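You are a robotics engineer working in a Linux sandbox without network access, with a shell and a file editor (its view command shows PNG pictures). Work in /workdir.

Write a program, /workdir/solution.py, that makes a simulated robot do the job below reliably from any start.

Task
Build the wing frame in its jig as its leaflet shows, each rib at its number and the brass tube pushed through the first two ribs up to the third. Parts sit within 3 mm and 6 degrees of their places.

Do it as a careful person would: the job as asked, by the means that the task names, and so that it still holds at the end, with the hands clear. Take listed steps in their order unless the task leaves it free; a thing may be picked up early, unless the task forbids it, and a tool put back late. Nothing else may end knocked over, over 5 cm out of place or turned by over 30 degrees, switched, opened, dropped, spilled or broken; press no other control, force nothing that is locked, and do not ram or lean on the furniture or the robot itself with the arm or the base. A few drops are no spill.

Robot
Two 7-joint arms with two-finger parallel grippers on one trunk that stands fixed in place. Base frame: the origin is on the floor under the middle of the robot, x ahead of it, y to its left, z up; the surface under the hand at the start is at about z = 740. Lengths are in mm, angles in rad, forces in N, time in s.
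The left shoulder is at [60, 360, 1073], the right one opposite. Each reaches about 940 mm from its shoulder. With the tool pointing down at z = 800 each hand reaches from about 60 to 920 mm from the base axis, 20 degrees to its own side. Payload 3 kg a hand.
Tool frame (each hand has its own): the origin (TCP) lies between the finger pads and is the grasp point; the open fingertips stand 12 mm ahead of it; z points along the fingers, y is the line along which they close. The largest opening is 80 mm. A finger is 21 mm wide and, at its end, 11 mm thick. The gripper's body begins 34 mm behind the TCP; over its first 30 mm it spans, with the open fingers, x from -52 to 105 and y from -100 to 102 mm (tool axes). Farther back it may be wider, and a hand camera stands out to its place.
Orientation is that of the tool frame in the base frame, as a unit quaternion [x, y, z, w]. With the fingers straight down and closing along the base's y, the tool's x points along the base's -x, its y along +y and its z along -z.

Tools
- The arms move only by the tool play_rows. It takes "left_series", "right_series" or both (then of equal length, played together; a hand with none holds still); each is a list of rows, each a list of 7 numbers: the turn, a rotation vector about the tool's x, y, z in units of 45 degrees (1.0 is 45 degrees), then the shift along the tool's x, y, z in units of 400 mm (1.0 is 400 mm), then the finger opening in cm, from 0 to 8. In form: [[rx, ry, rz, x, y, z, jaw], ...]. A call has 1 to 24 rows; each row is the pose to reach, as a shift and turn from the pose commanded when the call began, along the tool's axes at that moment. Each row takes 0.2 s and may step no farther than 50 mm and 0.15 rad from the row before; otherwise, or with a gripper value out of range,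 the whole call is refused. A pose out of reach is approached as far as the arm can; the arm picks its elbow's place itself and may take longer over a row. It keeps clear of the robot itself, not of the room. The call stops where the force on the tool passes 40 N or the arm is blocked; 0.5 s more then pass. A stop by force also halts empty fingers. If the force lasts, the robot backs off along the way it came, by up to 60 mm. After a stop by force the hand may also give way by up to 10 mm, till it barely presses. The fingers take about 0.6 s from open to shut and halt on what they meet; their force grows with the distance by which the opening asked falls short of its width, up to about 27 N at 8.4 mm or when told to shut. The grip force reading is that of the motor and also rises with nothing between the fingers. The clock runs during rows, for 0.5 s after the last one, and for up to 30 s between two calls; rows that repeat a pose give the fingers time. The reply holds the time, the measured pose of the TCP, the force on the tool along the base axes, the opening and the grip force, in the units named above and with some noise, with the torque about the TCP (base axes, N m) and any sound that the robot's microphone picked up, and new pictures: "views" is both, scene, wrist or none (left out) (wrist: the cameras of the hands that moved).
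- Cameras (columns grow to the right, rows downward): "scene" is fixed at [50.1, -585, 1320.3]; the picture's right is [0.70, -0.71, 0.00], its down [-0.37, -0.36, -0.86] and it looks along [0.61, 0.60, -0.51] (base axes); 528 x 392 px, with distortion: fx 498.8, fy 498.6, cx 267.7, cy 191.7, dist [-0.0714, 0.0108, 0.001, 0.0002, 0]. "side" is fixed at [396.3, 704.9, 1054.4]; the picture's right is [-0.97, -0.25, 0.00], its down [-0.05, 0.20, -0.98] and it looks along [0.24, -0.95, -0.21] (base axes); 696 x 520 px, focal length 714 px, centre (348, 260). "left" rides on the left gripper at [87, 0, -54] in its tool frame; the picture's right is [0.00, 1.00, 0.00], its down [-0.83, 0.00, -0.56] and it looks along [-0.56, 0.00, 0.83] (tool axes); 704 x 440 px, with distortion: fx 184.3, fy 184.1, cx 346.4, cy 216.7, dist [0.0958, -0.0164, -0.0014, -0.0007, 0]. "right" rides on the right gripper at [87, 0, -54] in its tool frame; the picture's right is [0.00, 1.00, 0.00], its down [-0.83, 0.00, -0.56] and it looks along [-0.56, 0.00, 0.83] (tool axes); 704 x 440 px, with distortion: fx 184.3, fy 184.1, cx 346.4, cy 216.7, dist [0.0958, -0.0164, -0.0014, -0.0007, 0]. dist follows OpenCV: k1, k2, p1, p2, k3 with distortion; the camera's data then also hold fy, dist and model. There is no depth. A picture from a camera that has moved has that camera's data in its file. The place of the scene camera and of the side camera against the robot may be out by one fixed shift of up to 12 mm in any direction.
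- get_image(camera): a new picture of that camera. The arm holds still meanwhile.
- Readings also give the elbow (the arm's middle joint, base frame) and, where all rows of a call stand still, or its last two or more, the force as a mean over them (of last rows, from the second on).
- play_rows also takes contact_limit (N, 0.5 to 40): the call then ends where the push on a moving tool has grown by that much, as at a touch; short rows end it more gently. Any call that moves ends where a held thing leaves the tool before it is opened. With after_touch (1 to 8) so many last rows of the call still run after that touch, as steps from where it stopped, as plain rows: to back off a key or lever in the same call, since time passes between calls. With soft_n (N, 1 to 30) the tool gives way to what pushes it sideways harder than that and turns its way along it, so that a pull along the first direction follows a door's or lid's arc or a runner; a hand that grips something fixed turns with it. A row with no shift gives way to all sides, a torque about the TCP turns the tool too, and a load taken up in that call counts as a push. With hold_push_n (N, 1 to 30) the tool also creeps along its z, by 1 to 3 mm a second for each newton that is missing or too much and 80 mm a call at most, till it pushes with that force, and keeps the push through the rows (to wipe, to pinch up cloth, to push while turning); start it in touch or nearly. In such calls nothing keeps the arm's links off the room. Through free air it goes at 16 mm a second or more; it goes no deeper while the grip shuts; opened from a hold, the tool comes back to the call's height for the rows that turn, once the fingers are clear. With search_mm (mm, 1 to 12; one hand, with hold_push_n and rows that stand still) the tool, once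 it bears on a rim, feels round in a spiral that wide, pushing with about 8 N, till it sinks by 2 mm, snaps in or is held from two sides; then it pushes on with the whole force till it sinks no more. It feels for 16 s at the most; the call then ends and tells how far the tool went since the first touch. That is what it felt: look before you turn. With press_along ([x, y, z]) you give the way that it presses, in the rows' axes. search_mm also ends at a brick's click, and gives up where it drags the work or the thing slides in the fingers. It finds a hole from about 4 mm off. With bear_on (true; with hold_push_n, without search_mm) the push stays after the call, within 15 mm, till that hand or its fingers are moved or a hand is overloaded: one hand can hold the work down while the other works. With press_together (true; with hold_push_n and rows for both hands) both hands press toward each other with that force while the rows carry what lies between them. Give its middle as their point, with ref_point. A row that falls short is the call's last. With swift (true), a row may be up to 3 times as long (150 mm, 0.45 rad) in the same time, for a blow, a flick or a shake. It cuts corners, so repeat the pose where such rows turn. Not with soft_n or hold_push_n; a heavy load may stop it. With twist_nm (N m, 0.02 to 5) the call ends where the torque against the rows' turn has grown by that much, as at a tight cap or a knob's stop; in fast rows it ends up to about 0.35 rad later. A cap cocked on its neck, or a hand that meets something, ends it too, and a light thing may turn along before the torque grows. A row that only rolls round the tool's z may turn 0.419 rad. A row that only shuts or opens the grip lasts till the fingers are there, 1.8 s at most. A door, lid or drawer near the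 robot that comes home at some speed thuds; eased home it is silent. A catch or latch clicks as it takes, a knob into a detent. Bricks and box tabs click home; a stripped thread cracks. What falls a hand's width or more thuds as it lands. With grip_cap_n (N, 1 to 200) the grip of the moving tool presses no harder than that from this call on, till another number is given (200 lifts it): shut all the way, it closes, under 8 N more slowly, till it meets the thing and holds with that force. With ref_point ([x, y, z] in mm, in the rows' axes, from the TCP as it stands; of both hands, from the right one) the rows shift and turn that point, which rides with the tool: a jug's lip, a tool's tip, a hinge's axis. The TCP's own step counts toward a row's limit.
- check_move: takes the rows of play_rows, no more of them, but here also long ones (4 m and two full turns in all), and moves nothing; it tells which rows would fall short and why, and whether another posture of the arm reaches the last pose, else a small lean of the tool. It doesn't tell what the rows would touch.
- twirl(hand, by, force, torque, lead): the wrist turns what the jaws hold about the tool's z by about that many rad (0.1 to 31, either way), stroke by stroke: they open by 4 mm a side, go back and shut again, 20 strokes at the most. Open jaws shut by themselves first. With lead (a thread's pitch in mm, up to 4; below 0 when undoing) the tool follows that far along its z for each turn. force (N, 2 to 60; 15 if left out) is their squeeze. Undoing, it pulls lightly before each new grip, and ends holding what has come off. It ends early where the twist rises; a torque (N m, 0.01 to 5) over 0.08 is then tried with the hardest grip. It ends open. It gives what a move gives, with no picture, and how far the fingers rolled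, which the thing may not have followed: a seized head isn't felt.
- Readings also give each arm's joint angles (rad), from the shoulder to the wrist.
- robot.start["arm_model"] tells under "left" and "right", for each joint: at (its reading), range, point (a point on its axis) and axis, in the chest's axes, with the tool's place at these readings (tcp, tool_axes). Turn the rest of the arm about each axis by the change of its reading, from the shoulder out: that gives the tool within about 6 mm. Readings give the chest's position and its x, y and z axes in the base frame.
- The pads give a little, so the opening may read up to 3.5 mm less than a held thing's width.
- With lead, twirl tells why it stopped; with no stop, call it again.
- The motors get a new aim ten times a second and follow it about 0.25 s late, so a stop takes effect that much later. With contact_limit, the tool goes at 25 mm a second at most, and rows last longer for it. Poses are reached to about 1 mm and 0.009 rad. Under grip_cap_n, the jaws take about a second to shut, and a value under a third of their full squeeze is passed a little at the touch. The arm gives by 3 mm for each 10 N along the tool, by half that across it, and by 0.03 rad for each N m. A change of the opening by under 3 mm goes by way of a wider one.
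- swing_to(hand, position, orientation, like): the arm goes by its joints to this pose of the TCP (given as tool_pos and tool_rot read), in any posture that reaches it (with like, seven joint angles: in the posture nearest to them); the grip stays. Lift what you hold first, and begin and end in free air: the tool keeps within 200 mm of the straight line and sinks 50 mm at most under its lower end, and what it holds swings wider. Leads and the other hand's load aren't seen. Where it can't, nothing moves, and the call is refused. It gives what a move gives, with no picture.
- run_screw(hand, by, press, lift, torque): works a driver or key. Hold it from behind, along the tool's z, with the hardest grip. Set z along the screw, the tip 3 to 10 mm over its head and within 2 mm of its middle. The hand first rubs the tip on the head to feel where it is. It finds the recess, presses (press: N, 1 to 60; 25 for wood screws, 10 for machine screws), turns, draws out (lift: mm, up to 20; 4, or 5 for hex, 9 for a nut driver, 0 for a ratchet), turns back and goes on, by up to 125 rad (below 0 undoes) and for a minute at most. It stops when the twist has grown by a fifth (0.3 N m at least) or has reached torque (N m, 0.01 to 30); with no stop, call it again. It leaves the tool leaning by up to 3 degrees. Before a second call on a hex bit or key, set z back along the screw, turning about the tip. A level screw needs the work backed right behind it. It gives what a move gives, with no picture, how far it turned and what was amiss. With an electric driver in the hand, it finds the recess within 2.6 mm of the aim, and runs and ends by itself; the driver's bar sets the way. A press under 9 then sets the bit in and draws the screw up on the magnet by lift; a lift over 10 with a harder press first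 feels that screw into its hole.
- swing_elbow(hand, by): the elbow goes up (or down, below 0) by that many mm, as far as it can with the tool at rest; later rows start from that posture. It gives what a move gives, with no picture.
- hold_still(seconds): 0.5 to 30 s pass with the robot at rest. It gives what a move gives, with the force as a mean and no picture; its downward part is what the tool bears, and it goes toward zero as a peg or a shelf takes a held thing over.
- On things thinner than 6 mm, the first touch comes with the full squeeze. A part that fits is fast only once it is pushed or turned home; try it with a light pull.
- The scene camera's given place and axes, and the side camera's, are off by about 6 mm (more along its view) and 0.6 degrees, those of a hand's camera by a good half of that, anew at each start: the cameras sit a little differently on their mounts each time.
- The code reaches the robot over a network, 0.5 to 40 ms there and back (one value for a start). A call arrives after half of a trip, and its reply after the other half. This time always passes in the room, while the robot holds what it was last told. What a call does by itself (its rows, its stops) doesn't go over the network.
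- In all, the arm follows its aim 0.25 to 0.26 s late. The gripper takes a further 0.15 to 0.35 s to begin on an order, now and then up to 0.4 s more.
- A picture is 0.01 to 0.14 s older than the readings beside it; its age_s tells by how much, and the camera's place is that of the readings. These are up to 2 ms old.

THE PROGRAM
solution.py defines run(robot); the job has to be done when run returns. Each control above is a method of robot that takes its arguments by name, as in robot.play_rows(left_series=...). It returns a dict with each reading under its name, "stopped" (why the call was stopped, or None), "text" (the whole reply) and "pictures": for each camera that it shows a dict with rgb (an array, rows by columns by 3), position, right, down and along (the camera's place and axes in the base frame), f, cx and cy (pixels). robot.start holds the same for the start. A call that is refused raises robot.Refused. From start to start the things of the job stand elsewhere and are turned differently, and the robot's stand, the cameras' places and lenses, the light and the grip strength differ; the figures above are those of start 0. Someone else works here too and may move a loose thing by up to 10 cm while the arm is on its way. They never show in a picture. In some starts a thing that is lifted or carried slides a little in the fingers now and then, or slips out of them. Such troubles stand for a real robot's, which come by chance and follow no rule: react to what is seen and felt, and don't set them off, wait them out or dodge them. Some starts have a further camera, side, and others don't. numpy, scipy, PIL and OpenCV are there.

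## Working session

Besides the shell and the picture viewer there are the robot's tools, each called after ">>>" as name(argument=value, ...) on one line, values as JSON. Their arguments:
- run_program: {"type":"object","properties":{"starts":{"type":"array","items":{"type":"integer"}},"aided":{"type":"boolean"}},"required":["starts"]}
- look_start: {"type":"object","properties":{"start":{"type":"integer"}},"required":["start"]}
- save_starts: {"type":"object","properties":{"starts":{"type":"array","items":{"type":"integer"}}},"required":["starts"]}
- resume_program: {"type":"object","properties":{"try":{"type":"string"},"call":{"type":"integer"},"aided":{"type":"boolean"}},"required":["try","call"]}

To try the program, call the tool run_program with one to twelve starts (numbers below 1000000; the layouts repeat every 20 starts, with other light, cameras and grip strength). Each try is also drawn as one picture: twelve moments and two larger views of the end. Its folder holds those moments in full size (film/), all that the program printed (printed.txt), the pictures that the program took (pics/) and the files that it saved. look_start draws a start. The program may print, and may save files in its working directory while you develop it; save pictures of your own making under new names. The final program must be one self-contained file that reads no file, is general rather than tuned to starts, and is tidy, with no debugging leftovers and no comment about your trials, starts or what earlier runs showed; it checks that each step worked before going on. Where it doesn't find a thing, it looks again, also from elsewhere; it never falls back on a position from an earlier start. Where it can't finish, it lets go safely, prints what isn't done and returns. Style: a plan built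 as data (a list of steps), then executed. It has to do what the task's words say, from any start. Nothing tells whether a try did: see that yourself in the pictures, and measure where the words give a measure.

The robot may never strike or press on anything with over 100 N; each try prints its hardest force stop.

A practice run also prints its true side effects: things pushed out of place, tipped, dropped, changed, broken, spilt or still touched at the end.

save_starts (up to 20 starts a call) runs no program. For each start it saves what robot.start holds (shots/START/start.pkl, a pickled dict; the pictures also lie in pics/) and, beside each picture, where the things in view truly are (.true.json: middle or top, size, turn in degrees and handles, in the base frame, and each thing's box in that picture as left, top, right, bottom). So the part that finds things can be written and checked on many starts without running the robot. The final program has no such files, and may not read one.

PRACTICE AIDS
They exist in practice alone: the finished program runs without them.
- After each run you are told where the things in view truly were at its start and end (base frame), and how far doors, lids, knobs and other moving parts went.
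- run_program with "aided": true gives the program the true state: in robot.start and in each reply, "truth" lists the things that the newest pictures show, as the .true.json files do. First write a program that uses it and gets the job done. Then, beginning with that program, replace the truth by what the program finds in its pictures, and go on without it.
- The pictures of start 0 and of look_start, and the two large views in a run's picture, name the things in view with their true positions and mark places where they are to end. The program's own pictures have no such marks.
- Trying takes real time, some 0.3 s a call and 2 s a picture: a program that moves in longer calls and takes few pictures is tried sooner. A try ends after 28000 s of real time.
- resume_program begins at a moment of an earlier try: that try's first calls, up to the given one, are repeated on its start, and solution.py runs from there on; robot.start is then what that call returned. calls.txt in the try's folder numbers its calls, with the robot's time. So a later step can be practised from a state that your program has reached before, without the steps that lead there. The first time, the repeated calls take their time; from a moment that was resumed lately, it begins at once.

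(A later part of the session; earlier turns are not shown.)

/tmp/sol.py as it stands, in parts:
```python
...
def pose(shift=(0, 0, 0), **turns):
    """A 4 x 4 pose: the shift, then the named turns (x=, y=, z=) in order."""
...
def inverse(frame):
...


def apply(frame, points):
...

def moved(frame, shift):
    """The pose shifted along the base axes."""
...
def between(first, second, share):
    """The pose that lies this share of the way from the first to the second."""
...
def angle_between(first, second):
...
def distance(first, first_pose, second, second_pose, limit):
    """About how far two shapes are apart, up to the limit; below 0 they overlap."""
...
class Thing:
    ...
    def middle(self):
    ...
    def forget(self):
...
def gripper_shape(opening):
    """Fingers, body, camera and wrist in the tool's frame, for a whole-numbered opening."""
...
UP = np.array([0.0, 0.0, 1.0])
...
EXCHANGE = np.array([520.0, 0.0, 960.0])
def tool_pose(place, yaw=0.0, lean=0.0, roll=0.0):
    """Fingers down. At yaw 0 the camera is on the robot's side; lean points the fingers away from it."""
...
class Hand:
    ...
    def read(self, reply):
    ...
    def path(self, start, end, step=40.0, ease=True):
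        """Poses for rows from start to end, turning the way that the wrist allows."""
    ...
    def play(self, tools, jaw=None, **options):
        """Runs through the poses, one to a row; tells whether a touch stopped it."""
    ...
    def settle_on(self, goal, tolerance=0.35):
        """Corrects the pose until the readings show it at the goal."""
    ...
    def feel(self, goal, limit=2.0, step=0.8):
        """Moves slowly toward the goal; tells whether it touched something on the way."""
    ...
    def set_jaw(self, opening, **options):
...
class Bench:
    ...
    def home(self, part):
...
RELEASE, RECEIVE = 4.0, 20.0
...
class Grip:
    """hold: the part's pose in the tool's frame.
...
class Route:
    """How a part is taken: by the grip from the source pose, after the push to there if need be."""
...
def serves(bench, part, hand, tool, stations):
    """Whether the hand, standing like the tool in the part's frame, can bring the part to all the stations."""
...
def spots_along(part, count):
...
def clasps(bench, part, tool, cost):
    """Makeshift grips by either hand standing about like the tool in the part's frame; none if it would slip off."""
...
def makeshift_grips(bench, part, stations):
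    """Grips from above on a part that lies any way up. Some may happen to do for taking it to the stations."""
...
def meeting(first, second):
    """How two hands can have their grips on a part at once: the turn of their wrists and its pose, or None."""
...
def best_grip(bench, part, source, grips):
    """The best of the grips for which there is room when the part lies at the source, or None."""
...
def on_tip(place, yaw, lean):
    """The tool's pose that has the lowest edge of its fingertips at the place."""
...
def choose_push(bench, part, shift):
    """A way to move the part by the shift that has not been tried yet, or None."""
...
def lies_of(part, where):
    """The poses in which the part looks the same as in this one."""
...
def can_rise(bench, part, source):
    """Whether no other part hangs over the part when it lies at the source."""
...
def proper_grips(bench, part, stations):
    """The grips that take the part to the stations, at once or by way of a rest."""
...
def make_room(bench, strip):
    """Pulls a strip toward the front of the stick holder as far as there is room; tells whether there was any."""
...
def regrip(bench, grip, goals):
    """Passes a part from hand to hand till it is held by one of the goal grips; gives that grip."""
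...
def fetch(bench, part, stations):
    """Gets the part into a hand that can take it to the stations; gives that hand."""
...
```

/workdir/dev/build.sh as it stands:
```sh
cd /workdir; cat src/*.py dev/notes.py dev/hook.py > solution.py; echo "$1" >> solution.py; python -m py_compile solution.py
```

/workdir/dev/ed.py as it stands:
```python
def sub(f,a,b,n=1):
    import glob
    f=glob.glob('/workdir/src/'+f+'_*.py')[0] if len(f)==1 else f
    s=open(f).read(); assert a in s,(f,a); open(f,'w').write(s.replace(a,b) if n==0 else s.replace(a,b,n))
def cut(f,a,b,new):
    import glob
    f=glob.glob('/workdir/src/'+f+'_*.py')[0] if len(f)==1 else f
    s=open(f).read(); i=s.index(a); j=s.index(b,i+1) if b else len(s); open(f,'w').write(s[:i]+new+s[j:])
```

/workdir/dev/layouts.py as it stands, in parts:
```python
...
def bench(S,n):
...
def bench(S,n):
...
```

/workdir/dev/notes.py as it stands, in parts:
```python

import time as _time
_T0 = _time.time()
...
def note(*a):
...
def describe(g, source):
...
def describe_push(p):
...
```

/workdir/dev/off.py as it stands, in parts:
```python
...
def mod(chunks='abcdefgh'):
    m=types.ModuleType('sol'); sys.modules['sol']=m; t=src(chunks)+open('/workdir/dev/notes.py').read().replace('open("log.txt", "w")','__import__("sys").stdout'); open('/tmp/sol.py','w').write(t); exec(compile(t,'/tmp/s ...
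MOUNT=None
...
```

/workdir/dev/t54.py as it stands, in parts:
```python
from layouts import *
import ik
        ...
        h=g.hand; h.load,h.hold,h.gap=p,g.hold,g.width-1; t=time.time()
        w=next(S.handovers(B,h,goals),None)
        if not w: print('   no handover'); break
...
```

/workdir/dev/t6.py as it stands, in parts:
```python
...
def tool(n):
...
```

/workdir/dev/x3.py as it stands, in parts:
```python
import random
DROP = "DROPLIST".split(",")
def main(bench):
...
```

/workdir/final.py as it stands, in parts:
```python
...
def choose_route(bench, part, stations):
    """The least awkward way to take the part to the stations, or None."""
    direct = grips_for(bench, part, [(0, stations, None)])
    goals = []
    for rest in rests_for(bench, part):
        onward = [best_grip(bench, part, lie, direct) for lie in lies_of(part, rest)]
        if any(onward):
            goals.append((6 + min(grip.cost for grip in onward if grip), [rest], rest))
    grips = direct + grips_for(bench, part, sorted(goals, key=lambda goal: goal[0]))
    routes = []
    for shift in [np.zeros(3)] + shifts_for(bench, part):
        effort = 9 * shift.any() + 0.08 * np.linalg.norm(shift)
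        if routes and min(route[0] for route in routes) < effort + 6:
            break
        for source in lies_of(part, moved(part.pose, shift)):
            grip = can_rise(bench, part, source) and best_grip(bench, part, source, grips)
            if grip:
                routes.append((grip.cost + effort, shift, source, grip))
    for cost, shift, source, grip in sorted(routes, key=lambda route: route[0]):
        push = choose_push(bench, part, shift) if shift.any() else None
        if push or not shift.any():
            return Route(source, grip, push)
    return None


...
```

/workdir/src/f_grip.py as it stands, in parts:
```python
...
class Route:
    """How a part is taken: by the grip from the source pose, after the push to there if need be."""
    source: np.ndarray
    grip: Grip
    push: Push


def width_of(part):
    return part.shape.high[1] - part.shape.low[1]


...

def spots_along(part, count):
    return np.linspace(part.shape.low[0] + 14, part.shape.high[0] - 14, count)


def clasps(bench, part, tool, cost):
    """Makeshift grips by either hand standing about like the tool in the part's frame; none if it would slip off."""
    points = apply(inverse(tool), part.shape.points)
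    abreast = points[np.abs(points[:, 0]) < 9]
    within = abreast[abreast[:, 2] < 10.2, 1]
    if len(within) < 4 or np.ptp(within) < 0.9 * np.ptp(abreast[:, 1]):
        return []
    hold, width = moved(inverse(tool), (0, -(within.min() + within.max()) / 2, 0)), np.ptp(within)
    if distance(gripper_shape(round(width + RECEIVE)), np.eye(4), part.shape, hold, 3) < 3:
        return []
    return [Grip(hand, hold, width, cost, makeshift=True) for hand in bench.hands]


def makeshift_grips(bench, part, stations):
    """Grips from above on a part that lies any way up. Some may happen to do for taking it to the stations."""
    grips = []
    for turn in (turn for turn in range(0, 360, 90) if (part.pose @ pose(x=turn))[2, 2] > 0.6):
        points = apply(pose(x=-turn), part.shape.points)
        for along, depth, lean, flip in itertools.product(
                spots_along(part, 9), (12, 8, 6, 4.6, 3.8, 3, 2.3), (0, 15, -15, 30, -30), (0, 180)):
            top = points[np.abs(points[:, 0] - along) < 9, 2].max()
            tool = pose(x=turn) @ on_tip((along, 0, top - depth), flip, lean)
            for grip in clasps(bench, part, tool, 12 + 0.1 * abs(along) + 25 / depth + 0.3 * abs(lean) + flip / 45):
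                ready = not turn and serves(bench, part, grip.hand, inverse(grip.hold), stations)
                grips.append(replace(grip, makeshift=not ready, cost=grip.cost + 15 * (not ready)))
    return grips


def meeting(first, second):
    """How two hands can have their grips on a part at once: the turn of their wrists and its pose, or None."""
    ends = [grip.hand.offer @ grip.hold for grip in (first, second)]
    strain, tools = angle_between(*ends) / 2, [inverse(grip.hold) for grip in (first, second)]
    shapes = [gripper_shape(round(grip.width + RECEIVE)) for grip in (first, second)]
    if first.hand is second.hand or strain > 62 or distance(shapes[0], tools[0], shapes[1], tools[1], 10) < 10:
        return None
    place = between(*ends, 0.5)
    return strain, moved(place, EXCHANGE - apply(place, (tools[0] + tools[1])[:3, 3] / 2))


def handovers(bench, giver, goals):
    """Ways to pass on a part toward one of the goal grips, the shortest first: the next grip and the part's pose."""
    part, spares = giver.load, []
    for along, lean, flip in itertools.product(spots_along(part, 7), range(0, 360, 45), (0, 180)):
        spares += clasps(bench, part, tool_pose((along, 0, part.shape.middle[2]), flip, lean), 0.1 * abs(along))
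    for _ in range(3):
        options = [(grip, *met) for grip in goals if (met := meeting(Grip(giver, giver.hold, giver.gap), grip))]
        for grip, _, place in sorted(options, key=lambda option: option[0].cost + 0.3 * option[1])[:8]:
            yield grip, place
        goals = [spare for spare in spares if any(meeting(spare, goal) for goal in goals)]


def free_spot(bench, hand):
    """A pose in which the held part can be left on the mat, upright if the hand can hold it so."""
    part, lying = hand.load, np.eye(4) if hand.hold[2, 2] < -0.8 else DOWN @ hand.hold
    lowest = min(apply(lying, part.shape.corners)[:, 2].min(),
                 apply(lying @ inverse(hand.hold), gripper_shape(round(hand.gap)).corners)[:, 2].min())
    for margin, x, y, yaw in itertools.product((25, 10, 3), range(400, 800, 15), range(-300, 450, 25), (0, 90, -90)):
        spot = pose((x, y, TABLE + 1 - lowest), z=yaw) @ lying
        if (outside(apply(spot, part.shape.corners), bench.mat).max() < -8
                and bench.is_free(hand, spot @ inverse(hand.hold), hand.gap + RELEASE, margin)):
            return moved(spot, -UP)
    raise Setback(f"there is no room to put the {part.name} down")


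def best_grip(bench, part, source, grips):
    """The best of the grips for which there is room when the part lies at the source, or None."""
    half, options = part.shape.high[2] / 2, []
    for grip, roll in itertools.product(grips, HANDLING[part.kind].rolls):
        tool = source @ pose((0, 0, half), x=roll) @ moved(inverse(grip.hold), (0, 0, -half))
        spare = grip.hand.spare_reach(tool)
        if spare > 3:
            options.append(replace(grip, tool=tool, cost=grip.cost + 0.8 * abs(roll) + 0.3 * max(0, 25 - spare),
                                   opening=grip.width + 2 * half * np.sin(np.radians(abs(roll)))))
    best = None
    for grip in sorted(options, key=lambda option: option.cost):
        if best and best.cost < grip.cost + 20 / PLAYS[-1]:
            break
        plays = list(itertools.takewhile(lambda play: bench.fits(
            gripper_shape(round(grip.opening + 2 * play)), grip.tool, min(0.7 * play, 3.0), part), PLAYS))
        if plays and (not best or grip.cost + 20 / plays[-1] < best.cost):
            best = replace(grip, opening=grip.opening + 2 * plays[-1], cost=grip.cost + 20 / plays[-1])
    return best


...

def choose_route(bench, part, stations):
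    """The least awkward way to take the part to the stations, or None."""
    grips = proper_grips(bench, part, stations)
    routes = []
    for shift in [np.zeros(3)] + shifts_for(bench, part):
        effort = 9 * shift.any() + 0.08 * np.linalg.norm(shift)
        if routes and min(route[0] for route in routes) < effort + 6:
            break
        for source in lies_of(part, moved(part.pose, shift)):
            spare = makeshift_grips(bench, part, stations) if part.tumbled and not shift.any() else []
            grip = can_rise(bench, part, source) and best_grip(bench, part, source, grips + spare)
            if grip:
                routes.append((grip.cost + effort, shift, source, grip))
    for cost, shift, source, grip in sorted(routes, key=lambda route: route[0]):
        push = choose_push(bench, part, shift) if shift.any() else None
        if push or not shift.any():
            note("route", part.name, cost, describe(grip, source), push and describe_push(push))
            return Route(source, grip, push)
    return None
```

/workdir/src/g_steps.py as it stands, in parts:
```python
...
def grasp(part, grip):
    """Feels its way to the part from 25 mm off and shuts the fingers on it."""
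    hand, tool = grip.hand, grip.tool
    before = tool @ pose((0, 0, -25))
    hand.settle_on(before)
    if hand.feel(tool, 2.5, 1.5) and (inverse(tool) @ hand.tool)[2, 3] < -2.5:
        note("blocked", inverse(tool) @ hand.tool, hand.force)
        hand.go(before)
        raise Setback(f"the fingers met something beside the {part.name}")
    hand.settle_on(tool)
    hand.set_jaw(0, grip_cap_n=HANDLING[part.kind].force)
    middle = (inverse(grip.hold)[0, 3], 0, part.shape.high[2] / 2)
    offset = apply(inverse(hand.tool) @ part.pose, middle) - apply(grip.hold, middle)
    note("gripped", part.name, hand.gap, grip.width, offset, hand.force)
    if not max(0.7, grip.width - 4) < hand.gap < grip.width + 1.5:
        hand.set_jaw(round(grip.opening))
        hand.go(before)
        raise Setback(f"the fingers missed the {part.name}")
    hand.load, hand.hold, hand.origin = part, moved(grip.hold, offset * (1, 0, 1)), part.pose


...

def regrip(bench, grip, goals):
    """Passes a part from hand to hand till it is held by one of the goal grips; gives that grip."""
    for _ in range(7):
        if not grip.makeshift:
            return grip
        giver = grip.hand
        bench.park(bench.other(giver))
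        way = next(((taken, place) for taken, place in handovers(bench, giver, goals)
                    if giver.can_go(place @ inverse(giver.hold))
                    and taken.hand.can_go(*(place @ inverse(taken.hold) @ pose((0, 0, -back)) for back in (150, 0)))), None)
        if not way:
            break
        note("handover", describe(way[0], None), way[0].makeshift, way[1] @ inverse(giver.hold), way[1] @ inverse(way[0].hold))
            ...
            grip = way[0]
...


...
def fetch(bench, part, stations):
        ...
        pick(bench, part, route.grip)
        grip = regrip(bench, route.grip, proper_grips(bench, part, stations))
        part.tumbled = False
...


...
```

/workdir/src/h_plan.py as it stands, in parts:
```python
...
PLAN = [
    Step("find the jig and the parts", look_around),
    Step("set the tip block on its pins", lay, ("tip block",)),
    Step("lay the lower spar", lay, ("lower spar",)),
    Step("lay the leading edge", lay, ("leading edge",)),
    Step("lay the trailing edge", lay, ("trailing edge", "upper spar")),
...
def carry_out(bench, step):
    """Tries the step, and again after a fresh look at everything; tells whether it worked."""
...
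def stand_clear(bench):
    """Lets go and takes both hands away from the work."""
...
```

```bash
cd /workdir/dev; cat > /tmp/e3.py <<'EOF'
from ed import *
cut('f','def spots_along','def clasps','''def spots_along(part, count, inset):
    return np.linspace(part.shape.low[0] + inset, part.shape.high[0] - inset, count)


''')
sub('f','abreast[:, 2] < 10.2, 1]','abreast[:, 2] < 11.3, 1]')
sub('f','< 0.9 * np.ptp','< 0.95 * np.ptp')
cut('f','def makeshift_grips','def meeting','''def makeshift_grips(bench, part):
    """Grips from above on a part that lies any way up."""
    grips = []
    for turn in (turn for turn in range(0, 360, 90) if (part.pose @ pose(x=turn))[2, 2] > 0.6):
        points = apply(pose(x=-turn), part.shape.points)
        for along, depth, lean, flip in itertools.product(
                spots_along(part, 11, 12), (12, 8, 6, 4.6, 3.8, 3, 2.3), (0, 15, -15, 30, -30), (0, 180)):
            top = points[np.abs(points[:, 0] - along) < 9, 2].max()
            grips += clasps(bench, part, pose(x=turn) @ on_tip((along, 0, top - depth), flip, lean),
                            0.1 * abs(along) + 25 / depth + 0.3 * abs(lean))
    return grips


''')
cut('f','def meeting','def free_spot','''def meeting(first, second):
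    """How two hands can have their grips on a part at once: the turn of their wrists and its pose, or None."""
    ends = [grip.hand.offer @ grip.hold for grip in (first, second)]
    if first.hand is second.hand or angle_between(*ends) > 125:
        return None
    tools = [inverse(grip.hold) for grip in (first, second)]
    shapes = [gripper_shape(round(grip.width + RECEIVE)) for grip in (first, second)]
    if distance(shapes[0], tools[0], shapes[1], tools[1], 10) < 10:
        return None
    place = between(*ends, 0.5)
    return angle_between(*ends) / 2, moved(place, EXCHANGE - apply(place, (tools[0] + tools[1])[:3, 3] / 2))


def ladder(bench, part, goals):
    """Three rungs of grips: the goals, those from which one handover leads to a goal, and those that need two."""
    spares, rungs = [], [goals]
    for along, lean, flip in itertools.product(spots_along(part, 7, 6), range(0, 360, 45), (0, 180)):
        spares += clasps(bench, part, tool_pose((along, 0, part.shape.middle[2]), flip, lean), 0.1 * abs(along))
    for _ in range(2):
        rungs.append([spare for spare in spares if any(meeting(spare, grip) for grip in rungs[-1])])
    return rungs


def handovers(giver, rungs):
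    """Ways to pass the held part on down the ladder, the shortest first: the next grip and the part's pose."""
    for rung in rungs:
        options = [(grip, *met) for grip in rung if (met := meeting(Grip(giver, giver.hold, giver.gap), grip))]
        for grip, _, place in sorted(options, key=lambda option: option[0].cost + 0.3 * option[1])[:8]:
            yield grip, place


''')
sub('f','''def best_grip(bench, part, source, grips):
    """The best of the grips for which there is room when the part lies at the source, or None."""''','''def best_grip(bench, part, source, grips, suits=lambda grip: True):
    """The best of the grips that suit and for which there is room when the part lies at the source, or None."""''')
sub('f','grip.cost + 20 / plays[-1] < best.cost):','grip.cost + 20 / plays[-1] < best.cost) and suits(grip):')
sub('f','''            spare = makeshift_grips(bench, part, stations) if part.tumbled and not shift.any() else []
            grip = can_rise(bench, part, source) and best_grip(bench, part, source, grips + spare)
''','''            grip = can_rise(bench, part, source) and best_grip(bench, part, source, grips)
''')
cut('f','def choose_route','    for shift in [np.zeros(3)]','''def awkward_routes(bench, part, stations, goals):
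    """Ways to take a tumbled part by a makeshift grip, which either happens to do or is passed on."""
    def will_do(grip):
        return grip.hold[2, 2] < -0.8 and serves(bench, part, grip.hand, inverse(grip.hold), stations)

    grips, rungs = makeshift_grips(bench, part), ladder(bench, part, goals)
    if grip := best_grip(bench, part, part.pose, grips, will_do):
        yield Route(grip.cost + 10, part.pose, replace(grip, makeshift=False))
    for count, rung in enumerate(rungs):
        if grip := best_grip(bench, part, part.pose, grips, lambda first: any(meeting(first, second) for second in rung)):
            yield Route(grip.cost + 22 + 8 * count, part.pose, grip, rungs=rungs)


def choose_route(bench, part, stations):
    """The least awkward way to take the part to the stations, or None."""
    grips = proper_grips(bench, part, stations)
    routes = list(awkward_routes(bench, part, stations, grips)) if part.tumbled else []
''')
cut('f','        if routes and min(route[0]',None,'''        if routes and min(route.cost for route in routes) < effort + 6:
            break
        for source in lies_of(part, moved(part.pose, shift)):
            if grip := can_rise(bench, part, source) and best_grip(bench, part, source, grips):
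                routes.append(Route(grip.cost + effort, source, grip, shift if shift.any() else None))
    for route in sorted(routes, key=lambda route: route.cost):
        route.push = None if route.shift is None else choose_push(bench, part, route.shift)
        if route.push or route.shift is None:
            note("route", part.name, route.cost, describe(route.grip, route.source), route.push and describe_push(route.push))
            return route
    return None
''')
cut('f','    """How a part is taken','def width_of','''    """How a part is taken: by the grip from the source pose, after a push by the shift if need be, then down the rungs."""
    cost: float
    source: np.ndarray
    grip: Grip
    shift: np.ndarray = None
    push: Push = None
    rungs: list = ()


''')
sub('g','''def regrip(bench, grip, goals):
    """Passes a part from hand to hand till it is held by one of the goal grips; gives that grip."""''','''def regrip(bench, grip, rungs):
    """Passes a part from hand to hand till it is no longer held by a makeshift grip; gives the grip it ends in."""''')
sub('g','handovers(bench, giver, goals)','handovers(giver, rungs)')
sub('g','regrip(bench, route.grip, proper_grips(bench, part, stations))','regrip(bench, route.grip, route.rungs)')
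sub('g','''    hand.settle_on(tool)
    hand.set_jaw(0, grip''','''    hand.settle_on(tool)
    if part.tumbled:
        hand.feel(hand.aim @ pose((0, 0, 1.2)), 1.5, 0.5)
    hand.set_jaw(0, grip''')
s=open('t54.py').read().replace('S.handovers(B,h,goals)','S.handovers(h,r.rungs)').replace("from layouts","import warnings; warnings.simplefilter('ignore')\nfrom layouts"); open('t54.py','w').write(s)
sub('/workdir/dev/notes.py','import time as _time','import warnings; warnings.filterwarnings("ignore", "Gimbal")\nimport time as _time')
EOF
PYTHONPATH=. python /tmp/e3.py; (python t54.py 1 > /tmp/o1 2>&1 &) ; time python t54.py 0; sleep 20; cat /tmp/o1
```

```text
rib 1 90 (714 220) 10.7s  L MAKESHIFT [84.00 11.00 4.88 | 90.00 0.00 180.00] w9.8 r0 o22 c20 None
    -> R x20 z19.5 l24 r0 o0 c7 0.0s z [ 0.   -0.46 -0.89] [-0.98  0.18 -0.1 ] margins 0.69 -1.00
rib 1 -90 (470 3) 10.9s  L MAKESHIFT [-2.16 -11.00 10.15 | 90.00 0.00 -0.00] w20.3 r0 o32 c12 None
    -> R MAKESHIFT [70.05 0.00 10.15 | 180.00 -45.00 -0.00] w4.0 r0 o0 c7 0.0s z [ 0.   -0.64 -0.76] [-0.38  0.71 -0.6 ] margins 0.67 0.99
    -> L x20 z19.5 l0 r0 o0 c0 0.0s z [-0.35  0.92 -0.15] [-0.35 -0.92 -0.15] margins 1.01 0.83
rib 7 90 (437 -18) 11.0s  R MAKESHIFT [0.24 11.00 10.15 | -90.00 0.00 0.00] w20.3 r0 o32 c12 None
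    -> L MAKESHIFT [54.00 -0.00 10.15 | 0.00 -90.00 180.00] w4.0 r0 o0 c5 0.0s z [ 0.    0.58 -0.82] [-0.71 -0.58 -0.41] margins 0.68 0.88
    -> R x20 z19.5 l0 r0 o0 c0 0.0s z [-0.61 -0.71 -0.35] [-0.61  0.71 -0.35] margins 1.11 0.91
rib 7 -90 (748 227) 12.6s  L MAKESHIFT [0.24 -11.00 10.15 | 90.00 0.00 -0.00] w20.3 r0 o32 c12 None
    -> R MAKESHIFT [54.00 -0.00 10.15 | 0.00 -90.00 180.00] w4.0 r0 o0 c5 0.0s z [ 0.   -0.58 -0.82] [-0.71  0.58 -0.41] margins 0.70 0.88
    -> L x20 z19.5 l0 r0 o0 c0 0.0s z [-0.61  0.71 -0.35] [-0.61 -0.71 -0.35] margins 1.13 0.91
rib 4 90 (557 131) 13.5s  L MAKESHIFT [-0.96 11.00 10.15 | -90.00 0.00 0.00] w20.3 r0 o32 c12 None
    -> R MAKESHIFT [72.00 0.00 10.15 | 180.00 45.00 180.00] w4.0 r0 o0 c7 0.0s z [ 0.   -0.5  -0.86] [-0.92  0.33 -0.19] margins 0.69 0.00
    -> Lf x19 z19.5 l-24 r0 o0 c11 0.0s z [0.18 0.98 0.03] [ 0.18 -0.98  0.03] margins 0.61 0.54
tip block 180 (736 217) 45.1s  L MAKESHIFT [-23.58 -0.05 -0.00 | 180.00 0.00 0.00] w30.1 r0 o42 c8 None
    -> R x10 z15.0 l0 r0 o0 c8 0.1s z [ 0. -1.  0.] [0. 1. 0.] margins 0.73 0.70
tip block 90 (502 -136) 39.4s  R MAKESHIFT [39.70 15.00 4.56 | 90.00 0.00 180.00] w9.1 r0 o21 c9 None
    -> Lf x-24 z18.0 l-24 r0 o0 c31 REST 0.0s z [ 0.    0.67 -0.74] [-0.21 -0.72 -0.66] margins 0.54 0.94
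upper spar 0 (449 242) 8.0s  R x-0 z13.4 l0 r0 o20 c9 None
upper spar 90 (460 220) 42.4s  L MAKESHIFT [-0.00 10.00 3.00 | -90.00 0.00 0.00] w6.0 r0 o18 c8 None
    -> R x76 z9.5 l-8 r0 o0 c10 0.0s z [ 0.   -0.7  -0.72] [-0.07  0.72 -0.69] margins 0.44 0.86
leading edge -90 (529 225) 22.9s  R MAKESHIFT [7.42 -12.41 5.00 | 90.00 -0.00 -15.00] w10.0 r0 o22 c12 None
    -> Lf x76 z9.5 l8 r0 o0 c14 0.0s z [-0.99  0.16 -0.02] [-0.03 -0.51 -0.86] margins 0.52 0.61
trailing edge 0 (484 225) 5.7s  R x-27 z12.9 l0 r0 o28 c11 None
trailing edge 180 (448 62) 10.7s  L MAKESHIFT [-0.00 -0.00 -7.40 | 180.00 0.00 0.00] w16.0 r0 o28 c9 None
    -> R x-56 z9.5 l0 r0 o0 c0 0.0s z [ 0. -1.  0.] [0. 1. 0.] margins 0.67 0.59
tube 0 (444 152) 128.7s  R x18 z9.0 l0 r0 o20 c11 None
rib 1 90 (580 241) 13.5s  L MAKESHIFT [-2.16 11.00 10.15 | -90.00 0.00 0.00] w20.3 r0 o32 c12 None
    -> R MAKESHIFT [90.00 0.00 10.15 | 0.00 90.00 0.00] w4.0 r0 o0 c9 0.0s z [ 0.   -0.58 -0.82] [-0.71  0.58 -0.41] margins 0.59 0.82
    -> L x20 z19.5 l-16 r0 o0 c5 0.0s z [-0.74  0.33 -0.59] [ 0.38  0.05 -0.92] margins 1.07 0.49
rib 1 -90 (422 91) 11.5s  L MAKESHIFT [-2.16 -11.00 10.15 | 90.00 0.00 -0.00] w20.3 r0 o32 c12 None
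    -> R MAKESHIFT [70.05 0.00 10.15 | 180.00 -45.00 -0.00] w4.0 r0 o0 c7 0.0s z [ 0.   -0.64 -0.76] [-0.38  0.71 -0.6 ] margins 0.56 0.99
    -> L x20 z19.5 l0 r0 o0 c0 0.0s z [-0.35  0.92 -0.15] [-0.35 -0.92 -0.15] margins 1.01 0.83
rib 7 90 (723 110) 19.7s  L MAKESHIFT [42.03 11.00 7.26 | 90.00 0.00 180.00] w14.5 r0 o20 c21 None
    -> R MAKESHIFT [-17.70 0.00 10.15 | 180.00 -45.00 180.00] w4.0 r0 o0 c2 0.0s z [ 0.   -0.64 -0.76] [-0.38  0.71 -0.6 ] margins 0.66 0.98
    -> Lf x20 z19.5 l-16 r0 o0 c9 0.0s z [-0.46  0.86 -0.22] [-0.46 -0.86 -0.22] margins 1.04 0.87
rib 7 -90 (445 20) 11.4s  L MAKESHIFT [24.12 -11.00 9.49 | -90.00 0.00 180.00] w19.0 r0 o31 c14 None
    -> R MAKESHIFT [-17.70 0.00 10.15 | 0.00 90.00 180.00] w4.0 r0 o0 c2 0.1s z [ 0.   -0.58 -0.82] [-0.71  0.58 -0.41] margins 0.67 0.90
    -> L MAKESHIFT [54.00 0.00 10.15 | 180.00 0.00 180.00] w4.0 r0 o0 c5 0.0s z [-0.61  0.71 -0.35] [-0.61 -0.71 -0.35] margins 1.13 0.90
    -> Rf x20 z19.5 l0 r0 o0 c4 0.0s z [ 0. -1. -0.] [0. 1. 0.] margins 0.72 0.70
rib 4 90 (486 245) 14.4s  L MAKESHIFT [-0.96 11.00 10.15 | -90.00 0.00 0.00] w20.3 r0 o32 c12 None
    -> R MAKESHIFT [72.00 0.00 10.15 | 180.00 45.00 180.00] w4.0 r0 o0 c7 0.0s z [ 0.   -0.5  -0.86] [-0.92  0.33 -0.19] margins 0.47 0.00
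    -> Lf x19 z19.5 l-24 r0 o0 c11 0.0s z [0.18 0.98 0.03] [ 0.18 -0.98  0.03] margins 0.61 0.54
tip block 180 (583 237) 41.6s  L MAKESHIFT [15.97 -0.05 -0.00 | -180.00 0.00 -180.00] w30.1 r0 o42 c7 None
    -> Rf x-17 z18.0 l8 r0 o0 c11 0.1s z [ 0.07 -1.    0.02] [0.07 1.   0.02] margins 0.69 0.64
tip block 90 (426 -63) 47.1s  R MAKESHIFT [39.70 15.00 4.56 | 90.00 0.00 180.00] w9.1 r0 o21 c9 None
    -> Lf x-24 z18.0 l-24 r0 o0 c21 0.1s z [ 0.    0.67 -0.74] [-0.21 -0.72 -0.66] margins 0.68 0.94
upper spar 0 (472 228) 8.4s  R x-0 z13.4 l0 r0 o20 c9 None
upper spar 90 (451 70) 27.6s  R MAKESHIFT [-0.00 10.00 3.00 | -90.00 0.00 0.00] w6.0 r0 o18 c8 None
    -> Lf x76 z9.5 l16 r0 o0 c16 0.0s z [ 0.    0.45 -0.89] [-0.99 -0.12 -0.06] margins 0.70 0.00
leading edge -90 (451 233) 31.1s  L MAKESHIFT [-0.00 -10.00 5.00 | 90.00 0.00 -0.00] w10.0 r0 o22 c8 None
    -> R MAKESHIFT [141.00 0.00 5.00 | 0.00 -90.00 180.00] w8.0 r0 o0 c14 0.0s z [ 0.   -0.58 -0.82] [-0.71  0.58 -0.41] margins 0.41 0.69
    -> Lf x-56 z9.5 l16 r0 o0 c9 0.0s z [ 0.38 -0.05 -0.92] [-0.74 -0.33 -0.59] margins 0.77 0.40
trailing edge 0 (435 228) 5.5s  R x-0 z12.9 l0 r0 o28 c9 None
trailing edge 180 (521 162) 15.8s  L MAKESHIFT [7.42 -0.00 -9.81 | 180.00 15.00 0.00] w16.0 r0 o21 c18 None
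    -> R x-56 z9.5 l0 r0 o0 c0 0.0s z [ 0.13 -0.99  0.03] [0.13 0.99 0.03] margins 0.81 0.45
tube 0 (734 195) 75.9s  Lf x18 z9.0 l0 r0 o20 c15 None
real	6m25.198s
user	6m22.231s
sys	0m0.356s
```

```bash
cd /workdir/dev; cat > /tmp/e4.py <<'EOF'
from ed import *
sub('f','''    if first.hand is second.hand or angle_between(*ends) > 125:
        return None
    tools = [inverse(grip.hold) for grip in (first, second)]
    shapes = [gripper_shape(round(grip.width + RECEIVE)) for grip in (first, second)]
    if distance(shapes[0], tools[0], shapes[1], tools[1], 10) < 10:
        return None
    place = between(*ends, 0.5)
    return angle_between(*ends) / 2, moved(place, EXCHANGE - apply(place, (tools[0] + tools[1])[:3, 3] / 2))
''','''    if first.hand is second.hand or angle_between(*ends) > 120:
        return None
    place = between(*ends, 0.5)
    tools = [place @ inverse(grip.hold) for grip in (first, second)]
    shapes = [gripper_shape(round(grip.width + RECEIVE)) for grip in (first, second)]
    if min(tool[0, 2] for tool in tools) < -0.75 or distance(shapes[0], tools[0], shapes[1], tools[1], 10) < 10:
        return None
    return angle_between(*ends) / 2, moved(place, EXCHANGE - (tools[0] + tools[1])[:3, 3] / 2)
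''')
sub('f','''    routes = list(awkward_routes(bench, part, stations, grips)) if part.tumbled else []
''','''    routes = []
''')
sub('f','''    for route in sorted(routes, key=lambda route: route.cost):''','''    if part.tumbled and not any(route.cost < 25 and route.shift is None for route in routes):
        routes += awkward_routes(bench, part, stations, grips)
    for route in sorted(routes, key=lambda route: route.cost):''')
EOF
PYTHONPATH=. python /tmp/e4.py; cat > x4.py <<'EOF'
import random
DROP = "DROPLIST".split(",")
def main(bench):
    rnd = random.Random(int(bench.jig.pose[0, 3] * 1000))
    for step in PLAN[1:]:
        part = bench.things[step.arguments[0]] if step.arguments else None
        if part and part not in bench.built and (part.name in DROP or part.kind in DROP):
            try:
                if len(step.arguments) > 1: make_room(bench, bench.things[step.arguments[1]])
                goal = bench.home(part) @ pose((96 * (part.kind == "tube"), 0, 0))
                hand = fetch(bench, part, [goal])
                up = moved(hand.aim, max(0, 835 - hand.aim[2, 3]) * UP); over = goal @ inverse(hand.hold); over[2, 3] = 835
                tools = hand.path(hand.aim, up) + hand.path(up, over); k = rnd.randrange(2, len(tools))
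                hand.play(tools[:k]); hand.load = None; part.forget(); part.tumbled = True
                hand.set_jaw(hand.gap + 4); note("DROPPED", part.name, part.last_pose)
            except Exception as e:
                note("SETBACK", e, traceback.format_exc()); stand_clear(bench)
        ok = carry_out(bench, step); note("RESULT", step.words, ok); print("RESULT", step.words, ok)
        if not ok: break
    stand_clear(bench)
TRIES = 4
EOF
cd ..; sh dev/build.sh "$(sed 's/DROPLIST/rib/' dev/x4.py)"
```

```text
(no output)
```

>>> run_program(starts=[43,46], aided=true)

```text
start 43: the program ran to its end; ended at 2370 s after 1289 calls; force stops 0; side effects: none; picture: runs/035_start43/film.png
truly, at the start (base frame, mm): wing jig middle [639.0, -120.0, 763.0], turned -90.0 degrees; first rib middle [646.0, 198.0, 762.0], turned -10.0 degrees; second rib middle [740.0, 179.0, 762.0], turned -10.0 degrees; third rib middle [582.0, 206.0, 762.0], turned -10.0 degrees; fourth rib middle [676.0, 187.0, 762.0], turned -10.0 degrees; fifth rib middle [550.0, 208.0, 762.0], turned -10.0 degrees; sixth rib middle [707.0, 177.0, 762.0], turned -10.0 degrees; seventh rib middle [612.0, 192.0, 762.0], turned -10.0 degrees; spruce spar middle [785.0, -109.0, 761.0], turned -90.0 degrees; spruce spar middle [808.0, -109.0, 761.0], turned -90.0 degrees; balsa leading edge middle [831.0, -109.0, 763.0], turned -90.0 degrees; balsa trailing edge middle [858.0, -109.0, 761.0], turned -90.0 degrees; brass joiner tube middle [762.0, -108.0, 762.0], turned -90.0 degrees; balsa tip block middle [809.0, 211.0, 750.0], turned 21.0 degrees; brass nose weight middle [580.0, -420.0, 752.0], turned -90.0 degrees; rib holder middle [643.0, 184.0, 749.0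], turned -10.0 degrees
truly, at the end (base frame, mm): wing jig middle [639.0, -120.0, 763.0], turned -90.0 degrees; first rib middle [636.0, 39.0, 777.0], turned -90.0 degrees; second rib middle [634.0, -4.0, 777.0], turned -90.0 degrees; third rib middle [631.0, -48.0, 777.0], turned -90.0 degrees; fourth rib middle [650.0, 64.0, 769.0], turned -94.0 degrees; fifth rib middle [550.0, 207.0, 762.0], turned -9.0 degrees; sixth rib middle [707.0, 180.0, 762.0], turned -9.0 degrees; seventh rib middle [612.0, 193.0, 762.0], turned -9.0 degrees; spruce spar middle [776.0, -108.0, 761.0], turned -91.0 degrees; spruce spar middle [605.0, -103.0, 770.0], turned -90.0 degrees; balsa leading edge middle [571.0, -102.0, 772.0], turned -87.0 degrees; balsa trailing edge middle [690.0, -105.0, 770.0], turned -98.0 degrees; brass joiner tube middle [762.0, -108.0, 762.0], turned -90.0 degrees; balsa tip block middle [626.0, -266.0, 777.0], turned -91.0 degrees; green outer wing middle [580.0, -563.0, 763.0], turned -90.0 degrees; green wing's holder middle [580.0, -575.0, 749.0], turned -90.0 degrees
truly, parts that move: brown mailer right lid wing turns from 90 (shut) to 0 (open) degrees: 0 at the start, 0 to 0 on the way, 0 at the end; brown mailer right back ear turns from 90 (shut) to 0 (open) degrees: 0 at the start, 0 to 0 on the way, 0 at the end; brown mailer right inner wall turns from 90 (shut) to 0 (open) degrees: -0 at the start, -0 to -0 on the way, -0 at the end
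RESULT set the tip block on its pins True
RESULT lay the lower spar True
RESULT lay the leading edge True
RESULT lay the trailing edge True
stand rib 1 at its number: the rib 1 was not found
RESULT stand rib 1 at its number True
stand rib 2 at its number: the rib 2 was not found
stand rib 2 at its number: the left hand stopped in row 6 (left hand): the held thing left the tool; the commanded pose is now the measured one
stand rib 2 at its number: the rib 2 is not in its place
RESULT stand rib 2 at its number True
stand rib 3 at its number: the rib 3 was not found
RESULT stand rib 3 at its number True
stand rib 4 at its number: the rib 4 was not found
stand rib 4 at its number: the hands find no way to turn the rib 4
stand rib 4 at its number: the hands find no way to turn the rib 4
stand rib 4 at its number: the hands find no way to turn the rib 4
RESULT stand rib 4 at its number False

start 46: the program ran to its end; ended at 1127 s after 514 calls; force stops 0; side effects: none; picture: runs/035_start46/film.png
truly, at the start (base frame, mm): wing jig middle [539.0, -70.0, 763.0], turned -90.0 degrees; first rib middle [549.0, 253.0, 762.0], turned 1.0 degrees; second rib middle [645.0, 252.0, 762.0], turned 1.0 degrees; third rib middle [485.0, 247.0, 762.0], turned 1.0 degrees; fourth rib middle [581.0, 247.0, 762.0], turned 1.0 degrees; fifth rib middle [453.0, 243.0, 762.0], turned 1.0 degrees; sixth rib middle [613.0, 244.0, 762.0], turned 1.0 degrees; seventh rib middle [517.0, 240.0, 762.0], turned 1.0 degrees; spruce spar middle [691.0, -52.0, 761.0], turned -92.0 degrees; spruce spar middle [714.0, -53.0, 761.0], turned -92.0 degrees; balsa leading edge middle [737.0, -54.0, 763.0], turned -92.0 degrees; balsa trailing edge middle [764.0, -55.0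, 761.0], turned -92.0 degrees; brass joiner tube middle [668.0, -51.0, 762.0], turned -92.0 degrees; balsa tip block middle [720.0, 199.0, 750.0], turned -17.0 degrees; rib holder middle [550.0, 238.0, 749.0], turned 1.0 degrees; stick holder middle [716.0, -53.0, 751.0], turned -92.0 degrees
truly, at the end (base frame, mm): wing jig middle [539.0, -70.0, 763.0], turned -90.0 degrees; first rib middle [549.0, 253.0, 762.0], turned 1.0 degrees; second rib middle [645.0, 252.0, 762.0], turned 1.0 degrees; third rib middle [485.0, 247.0, 762.0], turned 1.0 degrees; fourth rib middle [581.0, 247.0, 762.0], turned 1.0 degrees; fifth rib middle [453.0, 243.0, 762.0], turned 1.0 degrees; sixth rib middle [613.0, 244.0, 762.0], turned 1.0 degrees; seventh rib middle [517.0, 240.0, 762.0], turned 1.0 degrees; spruce spar middle [684.0, -51.0, 761.0], turned -92.0 degrees; spruce spar middle [505.0, -54.0, 770.0], turned -90.0 degrees; balsa leading edge middle [457.0, -49.0, 758.0], turned -87.0 degrees; balsa trailing edge middle [700.0, -51.0, 761.0], turned -92.0 degrees; brass joiner tube middle [669.0, -51.0, 762.0], turned -92.0 degrees; balsa tip block middle [526.0, -215.0, 777.0], turned -89.0 degrees; grey motor pod middle [704.0, -505.0, 775.0], turned -90.0 degrees; blue fin middle [709.0, -585.0, 782.0], turned -90.0 degrees
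truly, parts that move: brown mailer right lid wing turns from 90 (shut) to 0 (open) degrees: 0 at the start, 0 to 0 on the way, 0 at the end
RESULT set the tip block on its pins True
RESULT lay the lower spar True
lay the leading edge: the leading edge is not in its place
lay the leading edge: the leading edge could not be brought into reach
lay the leading edge: the leading edge was not found
lay the leading edge: there is no room to grip the leading edge
RESULT lay the leading edge False
```

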